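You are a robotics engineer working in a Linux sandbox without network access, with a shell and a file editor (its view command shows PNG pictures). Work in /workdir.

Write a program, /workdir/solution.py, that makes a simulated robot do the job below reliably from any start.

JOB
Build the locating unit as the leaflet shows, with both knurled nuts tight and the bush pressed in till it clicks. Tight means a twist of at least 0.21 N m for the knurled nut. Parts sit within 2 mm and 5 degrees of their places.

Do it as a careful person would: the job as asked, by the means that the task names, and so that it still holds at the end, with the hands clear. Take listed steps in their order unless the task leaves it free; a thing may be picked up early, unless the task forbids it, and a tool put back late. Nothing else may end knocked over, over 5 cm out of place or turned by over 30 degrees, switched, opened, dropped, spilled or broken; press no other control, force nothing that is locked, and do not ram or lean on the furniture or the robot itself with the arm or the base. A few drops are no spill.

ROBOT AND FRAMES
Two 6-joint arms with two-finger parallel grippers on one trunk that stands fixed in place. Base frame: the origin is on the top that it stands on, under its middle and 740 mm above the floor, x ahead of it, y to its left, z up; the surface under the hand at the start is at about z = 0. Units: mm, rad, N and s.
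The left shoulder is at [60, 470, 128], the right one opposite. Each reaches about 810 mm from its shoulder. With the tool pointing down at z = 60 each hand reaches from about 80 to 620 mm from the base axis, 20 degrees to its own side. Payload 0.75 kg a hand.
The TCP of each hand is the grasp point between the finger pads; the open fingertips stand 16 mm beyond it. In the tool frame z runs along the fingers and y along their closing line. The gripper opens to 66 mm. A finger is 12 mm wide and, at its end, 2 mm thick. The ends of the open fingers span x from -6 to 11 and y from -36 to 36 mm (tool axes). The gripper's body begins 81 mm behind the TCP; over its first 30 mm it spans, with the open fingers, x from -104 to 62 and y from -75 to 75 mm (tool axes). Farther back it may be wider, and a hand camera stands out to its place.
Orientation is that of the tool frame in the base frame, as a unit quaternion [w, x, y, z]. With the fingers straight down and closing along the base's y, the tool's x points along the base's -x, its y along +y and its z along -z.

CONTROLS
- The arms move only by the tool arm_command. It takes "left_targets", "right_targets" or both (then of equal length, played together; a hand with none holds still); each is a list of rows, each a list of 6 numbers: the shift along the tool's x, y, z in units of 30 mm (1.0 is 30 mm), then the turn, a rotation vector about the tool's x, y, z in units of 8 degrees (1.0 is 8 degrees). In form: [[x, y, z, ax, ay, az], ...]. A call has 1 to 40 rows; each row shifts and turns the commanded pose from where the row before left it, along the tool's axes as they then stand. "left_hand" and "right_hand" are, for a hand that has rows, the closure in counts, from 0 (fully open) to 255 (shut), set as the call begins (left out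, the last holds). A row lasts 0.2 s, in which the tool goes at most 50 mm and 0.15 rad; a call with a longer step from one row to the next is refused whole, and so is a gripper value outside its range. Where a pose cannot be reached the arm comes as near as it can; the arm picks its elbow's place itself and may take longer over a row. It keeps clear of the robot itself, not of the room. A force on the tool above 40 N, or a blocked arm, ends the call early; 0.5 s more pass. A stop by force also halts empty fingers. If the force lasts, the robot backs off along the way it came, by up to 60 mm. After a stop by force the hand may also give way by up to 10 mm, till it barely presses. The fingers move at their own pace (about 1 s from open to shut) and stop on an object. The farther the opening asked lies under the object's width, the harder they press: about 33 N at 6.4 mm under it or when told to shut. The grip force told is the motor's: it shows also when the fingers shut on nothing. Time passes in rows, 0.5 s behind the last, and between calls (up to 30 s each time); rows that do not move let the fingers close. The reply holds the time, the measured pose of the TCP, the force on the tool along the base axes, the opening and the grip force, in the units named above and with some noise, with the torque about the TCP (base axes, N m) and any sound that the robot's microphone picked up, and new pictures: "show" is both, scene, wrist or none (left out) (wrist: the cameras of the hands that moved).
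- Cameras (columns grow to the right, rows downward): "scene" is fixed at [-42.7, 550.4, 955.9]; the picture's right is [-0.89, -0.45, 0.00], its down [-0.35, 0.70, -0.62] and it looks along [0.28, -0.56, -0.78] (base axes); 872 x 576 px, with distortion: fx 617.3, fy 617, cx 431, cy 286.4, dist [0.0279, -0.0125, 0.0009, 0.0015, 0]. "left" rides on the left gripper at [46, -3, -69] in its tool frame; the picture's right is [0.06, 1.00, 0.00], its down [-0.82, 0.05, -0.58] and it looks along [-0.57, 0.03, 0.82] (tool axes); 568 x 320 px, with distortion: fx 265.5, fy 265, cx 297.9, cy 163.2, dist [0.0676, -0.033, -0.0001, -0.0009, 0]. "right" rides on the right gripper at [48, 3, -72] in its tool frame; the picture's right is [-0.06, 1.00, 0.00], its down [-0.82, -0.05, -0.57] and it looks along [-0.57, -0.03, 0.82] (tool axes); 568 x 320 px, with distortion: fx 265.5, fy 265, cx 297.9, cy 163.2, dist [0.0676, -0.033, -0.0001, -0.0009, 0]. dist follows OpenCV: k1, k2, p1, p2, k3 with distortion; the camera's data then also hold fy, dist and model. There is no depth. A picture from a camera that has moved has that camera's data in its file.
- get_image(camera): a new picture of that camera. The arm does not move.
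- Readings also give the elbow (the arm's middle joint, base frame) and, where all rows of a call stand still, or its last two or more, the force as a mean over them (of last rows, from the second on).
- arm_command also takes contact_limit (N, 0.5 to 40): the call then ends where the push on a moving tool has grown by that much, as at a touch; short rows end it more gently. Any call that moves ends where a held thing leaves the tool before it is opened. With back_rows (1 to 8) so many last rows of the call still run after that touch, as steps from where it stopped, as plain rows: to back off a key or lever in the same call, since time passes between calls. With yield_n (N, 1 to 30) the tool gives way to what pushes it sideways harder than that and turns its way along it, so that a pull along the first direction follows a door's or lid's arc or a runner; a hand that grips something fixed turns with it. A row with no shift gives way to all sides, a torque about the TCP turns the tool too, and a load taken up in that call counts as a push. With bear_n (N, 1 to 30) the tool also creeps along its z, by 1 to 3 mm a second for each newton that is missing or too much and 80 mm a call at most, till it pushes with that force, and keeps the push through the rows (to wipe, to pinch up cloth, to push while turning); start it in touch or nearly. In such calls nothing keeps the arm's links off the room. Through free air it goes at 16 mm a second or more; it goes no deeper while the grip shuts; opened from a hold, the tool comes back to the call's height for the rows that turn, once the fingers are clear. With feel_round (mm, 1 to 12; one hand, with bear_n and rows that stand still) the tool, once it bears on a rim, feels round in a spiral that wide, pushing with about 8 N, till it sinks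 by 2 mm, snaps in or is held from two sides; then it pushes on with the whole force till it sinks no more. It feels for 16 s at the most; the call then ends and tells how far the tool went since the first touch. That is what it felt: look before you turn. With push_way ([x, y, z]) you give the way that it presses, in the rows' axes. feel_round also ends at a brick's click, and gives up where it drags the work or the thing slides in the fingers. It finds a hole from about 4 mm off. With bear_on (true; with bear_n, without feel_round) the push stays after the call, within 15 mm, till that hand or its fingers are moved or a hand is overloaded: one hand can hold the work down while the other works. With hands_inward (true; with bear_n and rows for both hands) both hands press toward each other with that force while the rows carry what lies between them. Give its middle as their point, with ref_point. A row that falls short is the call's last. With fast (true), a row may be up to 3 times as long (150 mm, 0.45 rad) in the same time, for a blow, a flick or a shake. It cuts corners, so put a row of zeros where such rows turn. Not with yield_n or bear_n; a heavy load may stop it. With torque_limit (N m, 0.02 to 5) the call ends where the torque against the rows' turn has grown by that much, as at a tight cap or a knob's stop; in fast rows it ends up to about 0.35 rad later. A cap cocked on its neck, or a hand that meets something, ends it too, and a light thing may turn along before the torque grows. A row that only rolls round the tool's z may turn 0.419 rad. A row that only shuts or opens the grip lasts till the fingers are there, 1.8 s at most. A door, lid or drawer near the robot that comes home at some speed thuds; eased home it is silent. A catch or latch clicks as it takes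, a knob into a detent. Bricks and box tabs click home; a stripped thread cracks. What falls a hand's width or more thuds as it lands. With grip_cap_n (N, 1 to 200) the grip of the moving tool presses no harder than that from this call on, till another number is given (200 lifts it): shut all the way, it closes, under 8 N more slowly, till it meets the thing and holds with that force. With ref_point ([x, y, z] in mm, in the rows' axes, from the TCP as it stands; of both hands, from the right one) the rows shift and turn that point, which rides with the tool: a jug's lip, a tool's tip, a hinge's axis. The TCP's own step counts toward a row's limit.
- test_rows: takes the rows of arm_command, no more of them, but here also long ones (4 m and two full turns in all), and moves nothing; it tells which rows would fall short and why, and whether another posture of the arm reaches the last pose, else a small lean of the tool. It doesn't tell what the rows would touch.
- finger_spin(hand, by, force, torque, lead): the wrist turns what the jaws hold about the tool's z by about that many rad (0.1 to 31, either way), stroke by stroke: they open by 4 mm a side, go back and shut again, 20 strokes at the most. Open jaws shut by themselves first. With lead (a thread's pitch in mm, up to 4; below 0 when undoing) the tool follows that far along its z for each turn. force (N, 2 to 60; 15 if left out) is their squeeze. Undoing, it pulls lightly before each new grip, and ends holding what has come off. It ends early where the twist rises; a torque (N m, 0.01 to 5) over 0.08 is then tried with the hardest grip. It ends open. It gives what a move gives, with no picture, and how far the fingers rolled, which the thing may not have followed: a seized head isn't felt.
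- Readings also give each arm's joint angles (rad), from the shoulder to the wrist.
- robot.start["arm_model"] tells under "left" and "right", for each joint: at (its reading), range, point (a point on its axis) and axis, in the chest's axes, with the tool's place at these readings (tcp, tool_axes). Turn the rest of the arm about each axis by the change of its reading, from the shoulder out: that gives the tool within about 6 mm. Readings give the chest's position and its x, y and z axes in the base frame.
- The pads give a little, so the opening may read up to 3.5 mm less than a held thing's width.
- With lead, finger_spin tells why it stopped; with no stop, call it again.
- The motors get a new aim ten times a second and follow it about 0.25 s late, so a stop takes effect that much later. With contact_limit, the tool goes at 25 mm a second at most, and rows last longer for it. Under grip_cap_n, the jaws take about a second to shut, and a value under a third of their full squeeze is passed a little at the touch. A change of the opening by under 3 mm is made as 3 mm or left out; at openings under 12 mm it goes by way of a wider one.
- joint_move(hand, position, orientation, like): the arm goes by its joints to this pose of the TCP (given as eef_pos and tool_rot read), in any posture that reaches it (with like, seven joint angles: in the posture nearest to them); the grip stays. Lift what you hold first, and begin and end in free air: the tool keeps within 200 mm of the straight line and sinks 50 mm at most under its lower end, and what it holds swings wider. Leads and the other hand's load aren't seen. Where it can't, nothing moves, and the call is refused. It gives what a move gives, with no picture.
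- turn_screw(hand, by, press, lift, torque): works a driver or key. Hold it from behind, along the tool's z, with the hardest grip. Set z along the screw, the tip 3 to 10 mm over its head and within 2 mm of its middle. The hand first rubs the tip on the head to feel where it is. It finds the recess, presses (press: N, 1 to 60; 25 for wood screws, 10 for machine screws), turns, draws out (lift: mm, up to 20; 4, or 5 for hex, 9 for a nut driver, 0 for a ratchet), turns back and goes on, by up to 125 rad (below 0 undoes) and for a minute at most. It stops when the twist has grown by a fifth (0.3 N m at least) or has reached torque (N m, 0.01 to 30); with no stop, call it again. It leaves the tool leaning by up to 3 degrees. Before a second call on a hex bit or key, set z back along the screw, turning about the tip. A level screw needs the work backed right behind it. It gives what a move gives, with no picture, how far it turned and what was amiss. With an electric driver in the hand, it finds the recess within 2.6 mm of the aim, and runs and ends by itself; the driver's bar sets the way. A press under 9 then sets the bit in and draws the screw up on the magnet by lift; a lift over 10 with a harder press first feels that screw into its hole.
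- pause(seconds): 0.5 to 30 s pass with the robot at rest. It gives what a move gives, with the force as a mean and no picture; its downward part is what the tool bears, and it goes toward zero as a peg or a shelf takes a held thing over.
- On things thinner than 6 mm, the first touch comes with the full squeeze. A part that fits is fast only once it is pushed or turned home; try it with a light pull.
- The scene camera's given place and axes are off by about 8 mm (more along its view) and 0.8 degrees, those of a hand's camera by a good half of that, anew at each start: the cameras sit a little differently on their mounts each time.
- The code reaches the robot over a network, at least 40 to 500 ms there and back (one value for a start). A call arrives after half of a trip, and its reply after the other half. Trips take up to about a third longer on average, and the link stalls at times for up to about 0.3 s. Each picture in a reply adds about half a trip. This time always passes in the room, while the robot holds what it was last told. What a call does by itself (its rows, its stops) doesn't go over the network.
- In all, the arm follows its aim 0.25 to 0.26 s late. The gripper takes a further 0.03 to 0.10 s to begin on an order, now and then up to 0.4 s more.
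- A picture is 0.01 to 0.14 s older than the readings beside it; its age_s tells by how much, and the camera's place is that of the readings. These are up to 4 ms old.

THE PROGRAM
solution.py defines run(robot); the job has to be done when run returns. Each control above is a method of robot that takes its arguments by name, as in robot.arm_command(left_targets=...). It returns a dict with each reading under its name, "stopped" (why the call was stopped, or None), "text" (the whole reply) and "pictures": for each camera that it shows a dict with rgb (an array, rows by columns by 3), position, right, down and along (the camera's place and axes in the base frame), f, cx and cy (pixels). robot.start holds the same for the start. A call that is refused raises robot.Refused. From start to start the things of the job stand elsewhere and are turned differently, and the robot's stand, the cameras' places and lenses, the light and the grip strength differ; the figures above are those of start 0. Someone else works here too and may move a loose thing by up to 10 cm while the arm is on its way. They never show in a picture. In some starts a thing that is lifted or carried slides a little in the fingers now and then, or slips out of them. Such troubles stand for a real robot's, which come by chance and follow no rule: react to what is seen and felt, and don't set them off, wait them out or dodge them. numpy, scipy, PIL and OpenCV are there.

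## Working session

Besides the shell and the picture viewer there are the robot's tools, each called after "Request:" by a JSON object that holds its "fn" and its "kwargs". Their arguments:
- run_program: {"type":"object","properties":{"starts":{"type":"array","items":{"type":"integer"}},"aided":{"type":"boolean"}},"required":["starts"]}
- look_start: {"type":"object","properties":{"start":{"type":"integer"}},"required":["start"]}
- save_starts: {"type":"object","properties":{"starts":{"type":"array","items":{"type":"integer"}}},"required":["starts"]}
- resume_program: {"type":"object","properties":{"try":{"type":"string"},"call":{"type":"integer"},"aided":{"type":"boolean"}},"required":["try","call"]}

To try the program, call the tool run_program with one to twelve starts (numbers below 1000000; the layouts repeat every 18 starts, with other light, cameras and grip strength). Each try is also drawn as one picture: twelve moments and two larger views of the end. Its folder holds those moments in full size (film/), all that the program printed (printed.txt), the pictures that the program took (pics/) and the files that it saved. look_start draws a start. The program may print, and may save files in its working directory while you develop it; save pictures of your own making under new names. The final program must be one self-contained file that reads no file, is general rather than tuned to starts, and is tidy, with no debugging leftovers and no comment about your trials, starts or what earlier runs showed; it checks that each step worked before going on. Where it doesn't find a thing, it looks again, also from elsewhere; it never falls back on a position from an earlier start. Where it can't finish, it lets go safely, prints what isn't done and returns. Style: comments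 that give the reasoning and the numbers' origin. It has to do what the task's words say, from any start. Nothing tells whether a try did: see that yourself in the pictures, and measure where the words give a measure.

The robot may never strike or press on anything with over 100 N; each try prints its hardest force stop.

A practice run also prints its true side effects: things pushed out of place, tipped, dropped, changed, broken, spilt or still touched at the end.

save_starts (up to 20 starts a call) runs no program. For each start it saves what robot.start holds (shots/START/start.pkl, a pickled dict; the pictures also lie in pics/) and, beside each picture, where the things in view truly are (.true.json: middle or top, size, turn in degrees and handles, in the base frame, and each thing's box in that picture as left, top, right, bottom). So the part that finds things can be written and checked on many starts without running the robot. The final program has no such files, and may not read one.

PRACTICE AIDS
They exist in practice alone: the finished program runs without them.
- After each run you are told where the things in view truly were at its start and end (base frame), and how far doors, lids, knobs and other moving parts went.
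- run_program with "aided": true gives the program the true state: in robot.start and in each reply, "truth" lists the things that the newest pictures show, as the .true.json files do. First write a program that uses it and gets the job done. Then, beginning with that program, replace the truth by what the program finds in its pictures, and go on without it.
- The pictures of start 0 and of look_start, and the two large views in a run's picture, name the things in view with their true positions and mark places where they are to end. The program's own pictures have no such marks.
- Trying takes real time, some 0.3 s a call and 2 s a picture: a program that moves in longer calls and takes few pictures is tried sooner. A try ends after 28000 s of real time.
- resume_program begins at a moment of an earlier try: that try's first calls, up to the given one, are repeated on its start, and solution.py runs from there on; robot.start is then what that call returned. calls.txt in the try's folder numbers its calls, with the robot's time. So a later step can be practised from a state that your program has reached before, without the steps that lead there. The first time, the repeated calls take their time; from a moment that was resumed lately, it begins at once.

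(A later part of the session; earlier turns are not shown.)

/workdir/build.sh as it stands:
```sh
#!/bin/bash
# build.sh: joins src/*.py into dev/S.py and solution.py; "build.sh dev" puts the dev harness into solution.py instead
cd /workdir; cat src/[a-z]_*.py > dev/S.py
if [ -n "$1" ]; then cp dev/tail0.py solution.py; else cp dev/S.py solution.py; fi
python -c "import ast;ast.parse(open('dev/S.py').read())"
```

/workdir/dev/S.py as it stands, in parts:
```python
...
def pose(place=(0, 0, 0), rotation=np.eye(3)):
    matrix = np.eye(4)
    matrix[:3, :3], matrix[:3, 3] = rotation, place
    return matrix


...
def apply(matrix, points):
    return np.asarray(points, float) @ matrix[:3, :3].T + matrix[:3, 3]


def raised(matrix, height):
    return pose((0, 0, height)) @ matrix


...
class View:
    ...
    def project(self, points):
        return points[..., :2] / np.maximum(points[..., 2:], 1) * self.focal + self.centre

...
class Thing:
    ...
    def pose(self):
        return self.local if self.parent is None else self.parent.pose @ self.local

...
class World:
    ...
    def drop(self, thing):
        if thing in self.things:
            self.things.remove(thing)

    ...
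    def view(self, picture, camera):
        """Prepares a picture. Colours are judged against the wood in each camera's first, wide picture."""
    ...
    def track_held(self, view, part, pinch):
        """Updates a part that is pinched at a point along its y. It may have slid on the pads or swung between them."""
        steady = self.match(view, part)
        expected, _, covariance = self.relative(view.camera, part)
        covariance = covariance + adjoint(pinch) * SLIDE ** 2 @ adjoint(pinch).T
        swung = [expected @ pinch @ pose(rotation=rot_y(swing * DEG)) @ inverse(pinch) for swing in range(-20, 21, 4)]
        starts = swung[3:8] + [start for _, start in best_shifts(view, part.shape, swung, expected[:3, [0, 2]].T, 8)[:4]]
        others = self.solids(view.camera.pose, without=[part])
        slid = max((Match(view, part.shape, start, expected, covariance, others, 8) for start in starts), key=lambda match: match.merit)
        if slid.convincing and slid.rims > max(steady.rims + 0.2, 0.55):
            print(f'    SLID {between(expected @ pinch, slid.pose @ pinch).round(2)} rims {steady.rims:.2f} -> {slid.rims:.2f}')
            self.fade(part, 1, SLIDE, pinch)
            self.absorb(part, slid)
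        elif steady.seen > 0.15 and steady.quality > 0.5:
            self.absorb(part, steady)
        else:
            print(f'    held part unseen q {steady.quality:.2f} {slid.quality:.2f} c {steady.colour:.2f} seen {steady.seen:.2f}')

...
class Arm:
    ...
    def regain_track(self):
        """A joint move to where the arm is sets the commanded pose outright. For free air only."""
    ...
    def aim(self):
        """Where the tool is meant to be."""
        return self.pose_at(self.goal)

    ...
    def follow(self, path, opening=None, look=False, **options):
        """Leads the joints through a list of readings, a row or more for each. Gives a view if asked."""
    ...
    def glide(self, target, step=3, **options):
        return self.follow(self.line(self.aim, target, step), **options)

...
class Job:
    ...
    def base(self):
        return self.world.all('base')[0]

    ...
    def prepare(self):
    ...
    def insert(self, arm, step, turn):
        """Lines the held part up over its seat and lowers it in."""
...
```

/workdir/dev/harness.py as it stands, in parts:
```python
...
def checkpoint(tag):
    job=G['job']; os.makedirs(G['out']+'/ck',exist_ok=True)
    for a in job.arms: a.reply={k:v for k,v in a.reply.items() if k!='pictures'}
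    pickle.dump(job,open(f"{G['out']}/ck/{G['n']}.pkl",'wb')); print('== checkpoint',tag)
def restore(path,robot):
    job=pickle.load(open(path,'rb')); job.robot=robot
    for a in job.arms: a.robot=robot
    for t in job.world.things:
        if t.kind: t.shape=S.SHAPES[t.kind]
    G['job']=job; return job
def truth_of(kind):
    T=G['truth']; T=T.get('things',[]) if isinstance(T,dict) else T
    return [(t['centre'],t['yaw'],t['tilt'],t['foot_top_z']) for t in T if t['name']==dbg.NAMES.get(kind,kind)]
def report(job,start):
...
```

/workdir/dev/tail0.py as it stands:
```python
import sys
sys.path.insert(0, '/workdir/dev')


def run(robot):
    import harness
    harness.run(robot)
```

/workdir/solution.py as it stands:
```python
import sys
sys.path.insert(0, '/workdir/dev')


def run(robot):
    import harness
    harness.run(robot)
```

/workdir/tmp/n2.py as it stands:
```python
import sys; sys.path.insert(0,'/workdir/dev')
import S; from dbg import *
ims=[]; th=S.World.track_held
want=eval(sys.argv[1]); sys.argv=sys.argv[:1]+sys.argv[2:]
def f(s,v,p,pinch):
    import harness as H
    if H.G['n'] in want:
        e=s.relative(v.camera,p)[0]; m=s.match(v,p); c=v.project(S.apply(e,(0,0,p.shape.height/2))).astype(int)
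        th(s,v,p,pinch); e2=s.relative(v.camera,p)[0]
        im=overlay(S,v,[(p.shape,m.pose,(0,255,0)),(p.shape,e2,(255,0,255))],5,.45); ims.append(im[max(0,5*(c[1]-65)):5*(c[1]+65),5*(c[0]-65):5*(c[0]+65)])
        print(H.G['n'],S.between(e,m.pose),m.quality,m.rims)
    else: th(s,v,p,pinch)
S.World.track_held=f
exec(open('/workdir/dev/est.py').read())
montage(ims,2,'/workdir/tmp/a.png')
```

View /workdir/tmp/a.png

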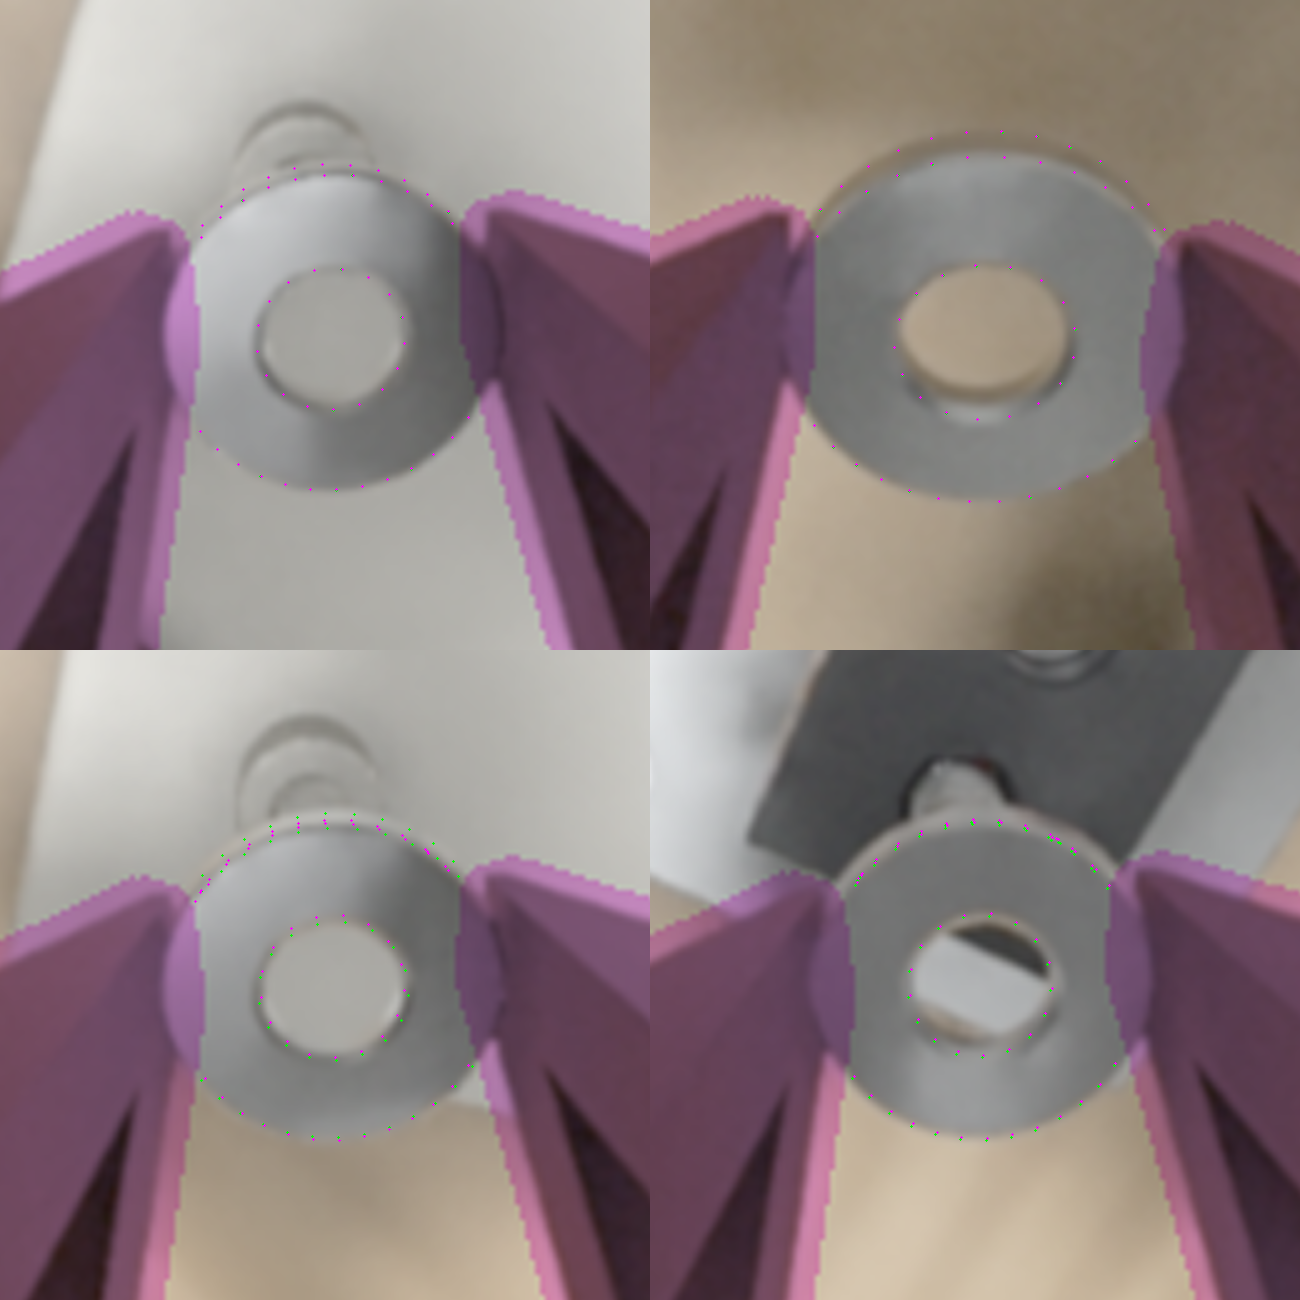

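```bash
cd /workdir && export OMP_NUM_THREADS=1 OPENBLAS_NUM_THREADS=1 && sed -i 's/im\[max(0,5\*(c\[1\]-65)):5\*(c\[1\]+65),5\*(c\[0\]-65):5\*(c\[0\]+65)\]/im[max(0,5*(c[1]-50)):5*(c[1]+110),5*(c[0]-60):5*(c[0]+60)]/; s/montage(ims,2/montage(ims,3/' tmp/n2.py; python tmp/n2.py '(56,62,64)' 011_start0 48
```

```text
56 [-0.15 -0.22  0.18 -0.    0.    0.  ] 0.7862984688217955 0.8894489512975549
62 [ 0.36  0.39  0.12  0.    0.01 -0.  ] 0.6114144878282771 0.41032897565655424
[64 0s]     SLID [-3.45  0.05 -8.24  0.01 -0.08  0.  ] rims 0.38 -> 0.64
64 [-0.05  0.24  0.29  0.01  0.    0.  ] 0.6176470588235294 0.375
dowel 56:1,0,0 t1/0 | 57:-1,-1,0 t7/7 | 58:-1,-1,0 t7/6 | 62:-1,1,-1 t6/9 | 64:-2,-2,-8 t3/8 | 68:-2,-1,-9 t3/10 | 70:-1,-2,-9 t4/10 | 71:-1,1,-9 t10/2 | 76:-1,2,-10 t9/0
```

View /workdir/tmp/a.png

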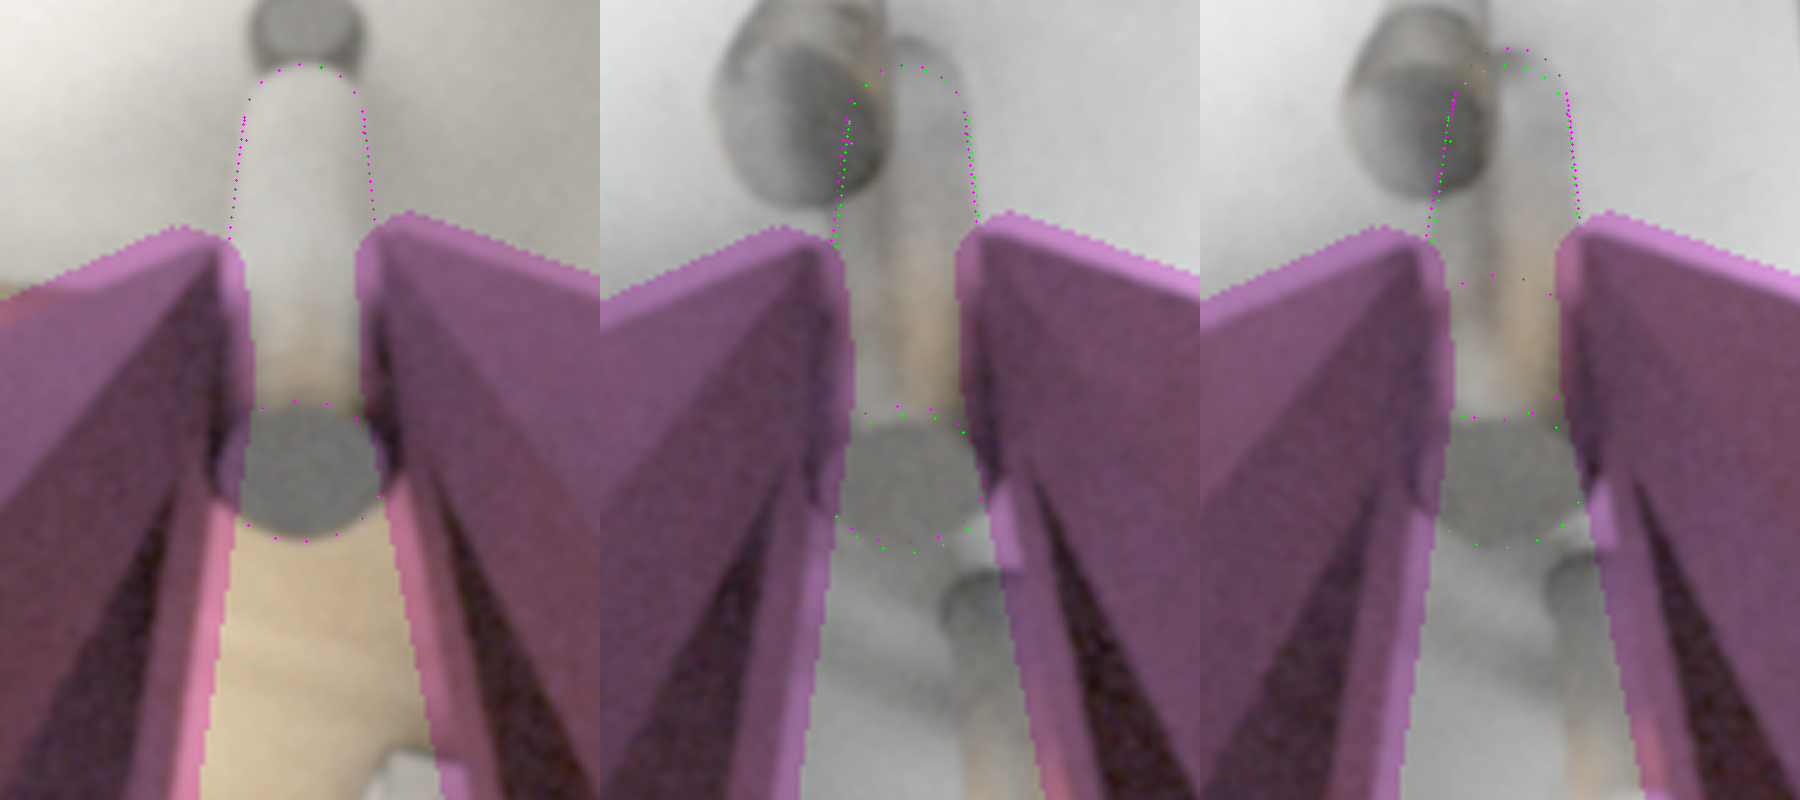

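```bash
cd /workdir && export OMP_NUM_THREADS=1 OPENBLAS_NUM_THREADS=1 && python - <<'E'
import sys; sys.path.insert(0,'dev'); from ed import *
sub('d',"""        if slid.convincing and slid.rims > max(steady.rims + 0.2, 0.55):
""","""        # One camera tells little about depth and tilt, so a slide counts only if it shifts the outline clearly.
        rims = part.shape.fixed_edges[:, :3]
        shift = np.linalg.norm(view.project(apply(slid.pose, rims)) - view.project(apply(steady.pose, rims)), axis=1).mean()
        if slid.seen > 0.15 and slid.quality > 0.5 and slid.rims > max(steady.rims + 0.3, 0.7) and shift > 3:
""")
E
cat > dev/cfg.py <<'E'
import S, numpy as np, traceback
RESUME='/workdir/runs/011_start0/ck/188.pkl'   # path of a checkpoint
UPTO=99
def install(H):
    do=S.Job.do
    def _do(s,step):
        H.checkpoint(step.kind); do(s,step)
        t=min(H.truth_of(step.kind),key=lambda t:np.linalg.norm(np.array(t[0][:2])-step.part.pose[:2,3]),default=None)
        H.print('   TRUTH',step.kind,t,'seat',(s.base.pose@step.seat)[:3,3].round(1))
    S.Job.do=_do
def main(H,robot):
    if RESUME:
        job=H.restore(RESUME,robot); H.G['n']=int(RESUME.split('/')[-1][:-4])
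    else:
        job=S.Job(robot); job.prepare(); H.report(job,H.G['start'])
    for step in job.steps[:UPTO]:
        if not step.part:
            try: job.do(step)
            except Exception:
                H.print(traceback.format_exc())
                for arm in job.arms:
                    if arm.aim[2,3]<130:
                        if arm.held: job.world.drop(arm.held)
                        arm.held=None; arm.follow([],opening=45); arm.glide(S.raised(arm.aim,50),5); arm.regain_track()
    H.checkpoint('end')
E
./build.sh dev; python dev/est.py 011_start0 48; python dev/est.py 011_start2 148 179
```

```text
[68 0s]     held part unseen q 0.49 0.70 c 0.51 seen 0.41
[70 0s]     SLID [-0.65  0.2   1.84 -0.    0.07 -0.  ] rims 0.35 -> 0.75
dowel 56:1,0,0 t1/0 | 57:-1,-1,0 t7/7 | 58:-1,-1,0 t7/6 | 62:-1,1,-1 t6/9 | 64:-1,1,0 t7/8 | 68:-1,1,-2 t6/10 | 70:-1,-1,1 t11/10 | 71:-1,0,0 t2/2 | 76:-1,1,-1 t1/0
[177 0s]     SLID [ 0.18  0.09 -0.56  0.    0.15  0.  ] rims 0.60 -> 0.92
washer 157:0,-2,0 t1/0 | 158:-1,-2,-1 t1/1 | 171:-1,-2,1 t1/1 | 172:0,-2,1 t1/1 | 173:-1,-1,1 t2/3 | 174:-2,-1,1 t1/2 | 177:-1,-1,1 t6/7
washer 188:0,-1,1 t0/0 | 189:0,-2,0 t2/1 | 190:-1,-2,0 t1/1 | 193:-1,-2,1 t1/0 | 195:0,-2,1 t1/1 | 196:-1,-1,2 t2/0 | 199:-1,-2,1 t2/0 | 201:-1,-2,2 t2/1 | 204:0,-2,1 t3/0 | 206:0,-2,2 t2/1 | 210:-1,-1,1 t2/1
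```

Request:
{"fn": "resume_program", "kwargs": {"try": "011_start0", "call": 188, "aided": true}}

```text
start 0: the program ran to its end; ended at 862 s after 124 calls; force stops 0; side effects: none; picture: runs/012_start0/film.png
truly, at the start (base frame, mm): riser block middle [175.0, -102.0, 15.0], turned 165.0 degrees; blue shim middle [307.0, 351.0, 23.0], turned -60.0 degrees; red shim middle [177.0, 276.0, 22.0], turned -60.0 degrees; pin retainer middle [317.0, 150.0, 7.0], turned -163.0 degrees; dowel middle [442.0, -228.0, 38.0], turned 101.0 degrees; thick washer middle [477.0, -410.0, 36.0], turned 101.0 degrees; dowel middle [454.0, -287.0, 38.0], turned 101.0 degrees; thick washer middle [403.0, -424.0, 36.0], turned 101.0 degrees; rest ring middle [205.0, -12.0, 6.0], turned 122.0 degrees; bullet nose pin middle [317.0, -227.0, 37.0], turned 113.0 degrees; knurled nut middle [367.0, -232.0, 32.0], turned 101.0 degrees; knurled nut middle [379.0, -296.0, 32.0], turned 101.0 degrees; pin bush middle [391.0, -360.0, 31.0], turned 101.0 degrees; parts board middle [419.0, -319.0, 19.0], turned -79.0 degrees; green shim middle [242.0, 313.0, 22.0], turned -60.0 degrees; shim rest middle [242.0, 313.0, 10.0], turned -60.0 degrees
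truly, at the end (base frame, mm): riser block middle [340.0, -50.0, 39.0], turned -90.0 degrees; blue shim middle [340.0, -50.0, 57.0], turned 90.0 degrees; red shim middle [340.0, -50.0, 61.0], turned 90.0 degrees; pin retainer middle [340.0, -49.0, 69.0], turned -90.0 degrees; dowel middle [340.0, -24.0, 37.0], turned 157.0 degrees; thick washer middle [340.0, -97.0, 78.0], turned 145.0 degrees; dowel middle [340.0, -76.0, 37.0], turned 159.0 degrees; thick washer middle [340.0, -1.0, 78.0], turned 151.0 degrees; rest ring middle [340.0, -49.0, 86.0], turned 108.0 degrees; bullet nose pin middle [340.0, -49.0, 102.0], turned 128.0 degrees; knurled nut middle [340.0, -2.0, 96.0], turned 0.0 degrees; knurled nut middle [340.0, -98.0, 95.0], turned 147.0 degrees; parts board middle [419.0, -319.0, 19.0], turned -79.0 degrees; leaflet middle [664.0, -21.0, 133.0], turned -89.0 degrees; green shim middle [242.0, 313.0, 22.0], turned -60.0 degrees; shim rest middle [242.0, 313.0, 10.0], turned -60.0 degrees
  2.54 -0.   -0.29 -0.  ] rims 0.37 -> 0.87
[260 737s]     end: part at [ 1.56 -0.86 11.85 -0.   -0.29 -0.  ]
[262 747s]     over the seat, off by [ 0.04 -0.41 -2.5 ] mm [0.17 0.95 0.08] deg
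[263 749s]     lowered to 72.5, lag 0.03, off [ 0.37 -0.9 ] [12.2, 19.1, 0.5]
[264 750s]     end: part at [ 0.08 -1.11 11.09 -0.    0.01 -0.01]
[266 754s]     seated True [ 0.32 -0.45  4.43  0.   -0.01 -0.  ]
[270 763s]     press 0 [0.42 0.16 4.59] [13.9, 21.8, 5.1] None
[271 765s]     press 4 [0.44 0.36 4.5 ] [12.4, 19.7, 6.5] None
[272 766s]     press 8 [0.45 0.56 3.51] [-8.2, -13.4, 12.2] None
[273 768s]     press 12 [0.45 0.56 3.52] [-4.6, -8.8, 15.7] None
[274 770s]    !! arm_command None heard: snap
[274 770s]     press 16 [0.65 0.47 2.84] [0.4, 3.9, 24.1] None
[275 771s]     press 20 [0.66 0.47 2.75] [3.2, 6.9, 31.1] None
[276 773s]     press 24 [0.76 0.57 2.76] [3.9, 7.0, 33.4] None
[278 777s]     seated True [ 0.26 -0.2   1.82  0.01  0.02 -0.  ]
[278 777s]    TRUTH bush ([340.0, -49.0, 72.0], 173.0, 0, [63.0, 80.0]) seat [338.7 -51.1  61.6]
[278 777s] == checkpoint ring
[278 777s] ring: right arm, lean 0, cost 0.8 
[288 804s]     over the seat, off by [0.77 1.53 1.12] mm [ 0.41  0.01 -0.23] deg
[289 808s]     over the seat, off by [ 0.3  -0.18 -0.04] mm [ 0.15 -0.08 -0.04] deg
[290 810s]     lowered to 78.0, lag 1.56, off [ 0.72 -0.51] [3.4, 3.9, 9.5]
[291 811s]     end: part at [ 0.73 -0.51  1.    0.   -0.    0.  ]
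[293 815s]     seated True [ 0.39 -0.54  2.72 -0.   -0.01 -0.  ]
[293 815s]    TRUTH ring ([341.0, -49.0, 86.0], 109.0, 0, [80.0, 92.0]) seat [338.9 -51.1  78.6]
[293 815s] == checkpoint pin
[293 815s] pin: right arm, lean 0, cost 0.0 
[303 843s]     over the seat, off by [-0.91 -0.34 -2.2 ] mm [-0.13  0.58  0.3 ] deg
[304 846s]     over the seat, off by [-1.1  -0.09 -1.49] mm [-0.18  0.16  0.19] deg
[305 850s]     over the seat, off by [0.66 0.36 0.97] mm [-0.02 -0.32 -0.32] deg
[306 852s]     lowered to 86.0, lag 1.48, off [-0.52  0.78] [1.4, 1.9, 4.4]
[307 854s]     lowered to 76.0, lag 2.87, off [0.44 0.58] [1.6, 2.1, 6.0]
[308 855s]     lowered to 66.0, lag 0.97, off [0.05 0.05] [3.6, 3.2, 2.8]
[309 857s]     lowered to 62.5, lag 3.46, off [ 0.45 -0.05] [6.7, 8.0, 11.1]
[310 858s]     end: part at [ 0.45  0.01  2.37  0.   -0.01 -0.  ]
[312 862s]     seated True [ 0.32 -0.12  3.75 -0.01 -0.01 -0.  ]
[312 862s]    TRUTH pin ([340.0, -49.0, 102.0], 128.0, 0, [65.0, 139.0]) seat [338.8 -51.2  63.5]
[312 862s] == checkpoint end
[312 862s] cpu 11 s
```

```bash
cd /workdir; ls runs | tail -2; cat runs/012*/printed.txt | cut -c1-260
```

```text
011_start2
012_start0
[188 546s] == checkpoint nut
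/workdir/dev/S.py:1049: RuntimeWarning: Mean of empty slice.
  cost += max(0, 10 - room) / 4 + 2 * hidden.mean()
numpy/_core/_methods.py:144: RuntimeWarning: invalid value encountered in scalar divide
  ret = ret.dtype.type(ret / rcount)
[188 546s] nut: right arm, lean 0, cost nan 
[198 573s]     over the seat, off by [ 1.08  1.19 -0.14] mm [-0.09 -0.01  0.14] deg
[199 576s]     over the seat, off by [-1.03 -1.24  5.44] mm [-0.4   0.32 -0.05] deg
[200 580s]     over the seat, off by [-0.05  0.91 -1.35] mm [ 0.22  0.01 -0.11] deg
[201 582s]     lowered to 86.0, lag 3.65, off [-0.14  0.49] [13.8, 21.5, 4.7]
[202 584s]     wiggled, lag 3.76
[203 587s]     wiggled, lag 3.63
[204 588s]     end: part at [-0.22  0.19 10.16 -0.01  0.01  0.01]
[208 600s]     stroke 0: twist 0.05 found True nut at [-0.01 -0.41  8.93  0.02  0.   -0.  ] tool off [-2.  -0.5 -5.9]
[211 608s]    !! arm_command stopped in row 16 (right hand): the held thing left the tool; the commanded pose is now the measured one stopped in row 16 (right hand): the held thing left the tool; the commanded pose is now the measured one
[211 608s] Traceback (most recent call last):
  File "/workdir/dev/cfg.py", line 18, in main
    try: job.do(step)
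         ~~~~~~^^^^^^
  File "/workdir/dev/cfg.py", line 7, in _do
    H.checkpoint(step.kind); do(s,step)
                             ~~^^^^^^^^
  File "/workdir/dev/S.py", line 1403, in do
    self.tighten(arm, step)
    ~~~~~~~~~~~~^^^^^^^^^^^
  File "/workdir/dev/S.py", line 1346, in tighten
    arm.roll(STROKE)
    ~~~~~~~~^^^^^^^^
  File "/workdir/dev/S.py", line 930, in roll
    return self.follow([self.goal, np.r_[self.goal[:5], angle]], **options)
           ~~~~~~~~~~~^^^^^^^^^^^^^^^^^^^^^^^^^^^^^^^^^^^^^^^^^^^^^^^^^^^^^
  File "/workdir/dev/S.py", line 888, in follow
    raise Trouble(f"the {self.hand} arm was stopped: {reply['stopped'] or 'out of reach'}")
S.Trouble: the right arm was stopped: stopped in row 16 (right hand): the held thing left the tool; the commanded pose is now the measured one

[214 614s] == checkpoint nut
[214 614s] nut: right arm, lean 0, cost nan 
[225 650s]     over the seat, off by [-0.92 -0.81  0.65] mm [-0.15  0.07 -0.12] deg
[226 654s]     over the seat, off by [ 0.73 -0.39  0.57] mm [0.07 0.1  0.21] deg
[227 656s]     lowered to 86.0, lag 2.58, off [-0.48  0.16] [3.1, 3.3, 11.4]
[228 657s]     end: part at [-0.31  0.22  8.86  0.    0.01 -0.  ]
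[232 668s]     stroke 0: twist 0.06 found True nut at [ 0.06 -0.2   8.64  0.01 -0.01 -0.  ] tool off [-0.9 -0.4  1.6]
[237 680s]     stroke 1: twist 0.06 found True nut at [ 0.16 -0.49  7.19 -0.   -0.02  0.  ] tool off [-1.4  0.4 -0.2]
[242 692s]     stroke 2: twist 0.05 found True nut at [-0.25  0.75  6.67 -0.02 -0.01  0.  ] tool off [-0.4  1.1  3.7]
[245 699s]    !! arm_command stopped in row 9 (right hand): the held thing left the tool; the commanded pose is now the measured one stopped in row 9 (right hand): the held thing left the tool; the commanded pose is now the measured one
[245 699s] Traceback (most recent call last):
  File "/workdir/dev/cfg.py", line 18, in main
    try: job.do(step)
         ~~~~~~^^^^^^
  File "/workdir/dev/cfg.py", line 7, in _do
    H.checkpoint(step.kind); do(s,step)
                             ~~^^^^^^^^
  File "/workdir/dev/S.py", line 1403, in do
    self.tighten(arm, step)
    ~~~~~~~~~~~~^^^^^^^^^^^
  File "/workdir/dev/S.py", line 1346, in tighten
    arm.roll(STROKE)
    ~~~~~~~~^^^^^^^^
  File "/workdir/dev/S.py", line 930, in roll
    return self.follow([self.goal, np.r_[self.goal[:5], angle]], **options)
           ~~~~~~~~~~~^^^^^^^^^^^^^^^^^^^^^^^^^^^^^^^^^^^^^^^^^^^^^^^^^^^^^
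  File "/workdir/dev/S.py", line 888, in follow
    raise Trouble(f"the {self.hand} arm was stopped: {reply['stopped'] or 'out of reach'}")
S.Trouble: the right arm was stopped: stopped in row 9 (right hand): the held thing left the tool; the commanded pose is now the measured one

[248 705s] == checkpoint bush
[248 705s] bush: right arm, lean 0, cost 1.8 
[258 734s]     over the seat, off by [-0.45  0.52  0.74] mm [ 0.1  -0.05 -0.09] deg
[259 736s]     lowered to 68.0, lag 2.65, off [-0.65 -0.62] [2.5, 0.5, 7.7]
[260 737s]     SLID [-1.65 -0.1   2.54 -0.   -0.29 -0.  ] rims 0.37 -> 0.87
[260 737s]     end: part at [ 1.56 -0.86 11.85 -0.   -0.29 -0.  ]
[262 747s]     over the seat, off by [ 0.04 -0.41 -2.5 ] mm [0.17 0.95 0.08] deg
[263 749s]     lowered to 72.5, lag 0.03, off [ 0.37 -0.9 ] [12.2, 19.1, 0.5]
[264 750s]     end: part at [ 0.08 -1.11 11.09 -0.    0.01 -0.01]
[266 754s]     seated True [ 0.32 -0.45  4.43  0.   -0.01 -0.  ]
[270 763s]     press 0 [0.42 0.16 4.59] [13.9, 21.8, 5.1] None
[271 765s]     press 4 [0.44 0.36 4.5 ] [12.4, 19.7, 6.5] None
[272 766s]     press 8 [0.45 0.56 3.51] [-8.2, -13.4, 12.2] None
[273 768s]     press 12 [0.45 0.56 3.52] [-4.6, -8.8, 15.7] None
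[274 770s]    !! arm_command None heard: snap
[274 770s]     press 16 [0.65 0.47 2.84] [0.4, 3.9, 24.1] None
[275 771s]     press 20 [0.66 0.47 2.75] [3.2, 6.9, 31.1] None
[276 773s]     press 24 [0.76 0.57 2.76] [3.9, 7.0, 33.4] None
[278 777s]     seated True [ 0.26 -0.2   1.82  0.01  0.02 -0.  ]
[278 777s]    TRUTH bush ([340.0, -49.0, 72.0], 173.0, 0, [63.0, 80.0]) seat [338.7 -51.1  61.6]
[278 777s] == checkpoint ring
[278 777s] ring: right arm, lean 0, cost 0.8 
[288 804s]     over the seat, off by [0.77 1.53 1.12] mm [ 0.41  0.01 -0.23] deg
[289 808s]     over the seat, off by [ 0.3  -0.18 -0.04] mm [ 0.15 -0.08 -0.04] deg
[290 810s]     lowered to 78.0, lag 1.56, off [ 0.72 -0.51] [3.4, 3.9, 9.5]
[291 811s]     end: part at [ 0.73 -0.51  1.    0.   -0.    0.  ]
[293 815s]     seated True [ 0.39 -0.54  2.72 -0.   -0.01 -0.  ]
[293 815s]    TRUTH ring ([341.0, -49.0, 86.0], 109.0, 0, [80.0, 92.0]) seat [338.9 -51.1  78.6]
[293 815s] == checkpoint pin
[293 815s] pin: right arm, lean 0, cost 0.0 
[303 843s]     over the seat, off by [-0.91 -0.34 -2.2 ] mm [-0.13  0.58  0.3 ] deg
[304 846s]     over the seat, off by [-1.1  -0.09 -1.49] mm [-0.18  0.16  0.19] deg
[305 850s]     over the seat, off by [0.66 0.36 0.97] mm [-0.02 -0.32 -0.32] deg
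[306 852s]     lowered to 86.0, lag 1.48, off [-0.52  0.78] [1.4, 1.9, 4.4]
[307 854s]     lowered to 76.0, lag 2.87, off [0.44 0.58] [1.6, 2.1, 6.0]
[308 855s]     lowered to 66.0, lag 0.97, off [0.05 0.05] [3.6, 3.2, 2.8]
[309 857s]     lowered to 62.5, lag 3.46, off [ 0.45 -0.05] [6.7, 8.0, 11.1]
[310 858s]     end: part at [ 0.45  0.01  2.37  0.   -0.01 -0.  ]
[312 862s]     seated True [ 0.32 -0.12  3.75 -0.01 -0.01 -0.  ]
[312 862s]    TRUTH pin ([340.0, -49.0, 102.0], 128.0, 0, [65.0, 139.0]) seat [338.8 -51.2  63.5]
[312 862s] == checkpoint end
[312 862s] cpu 11 s
```

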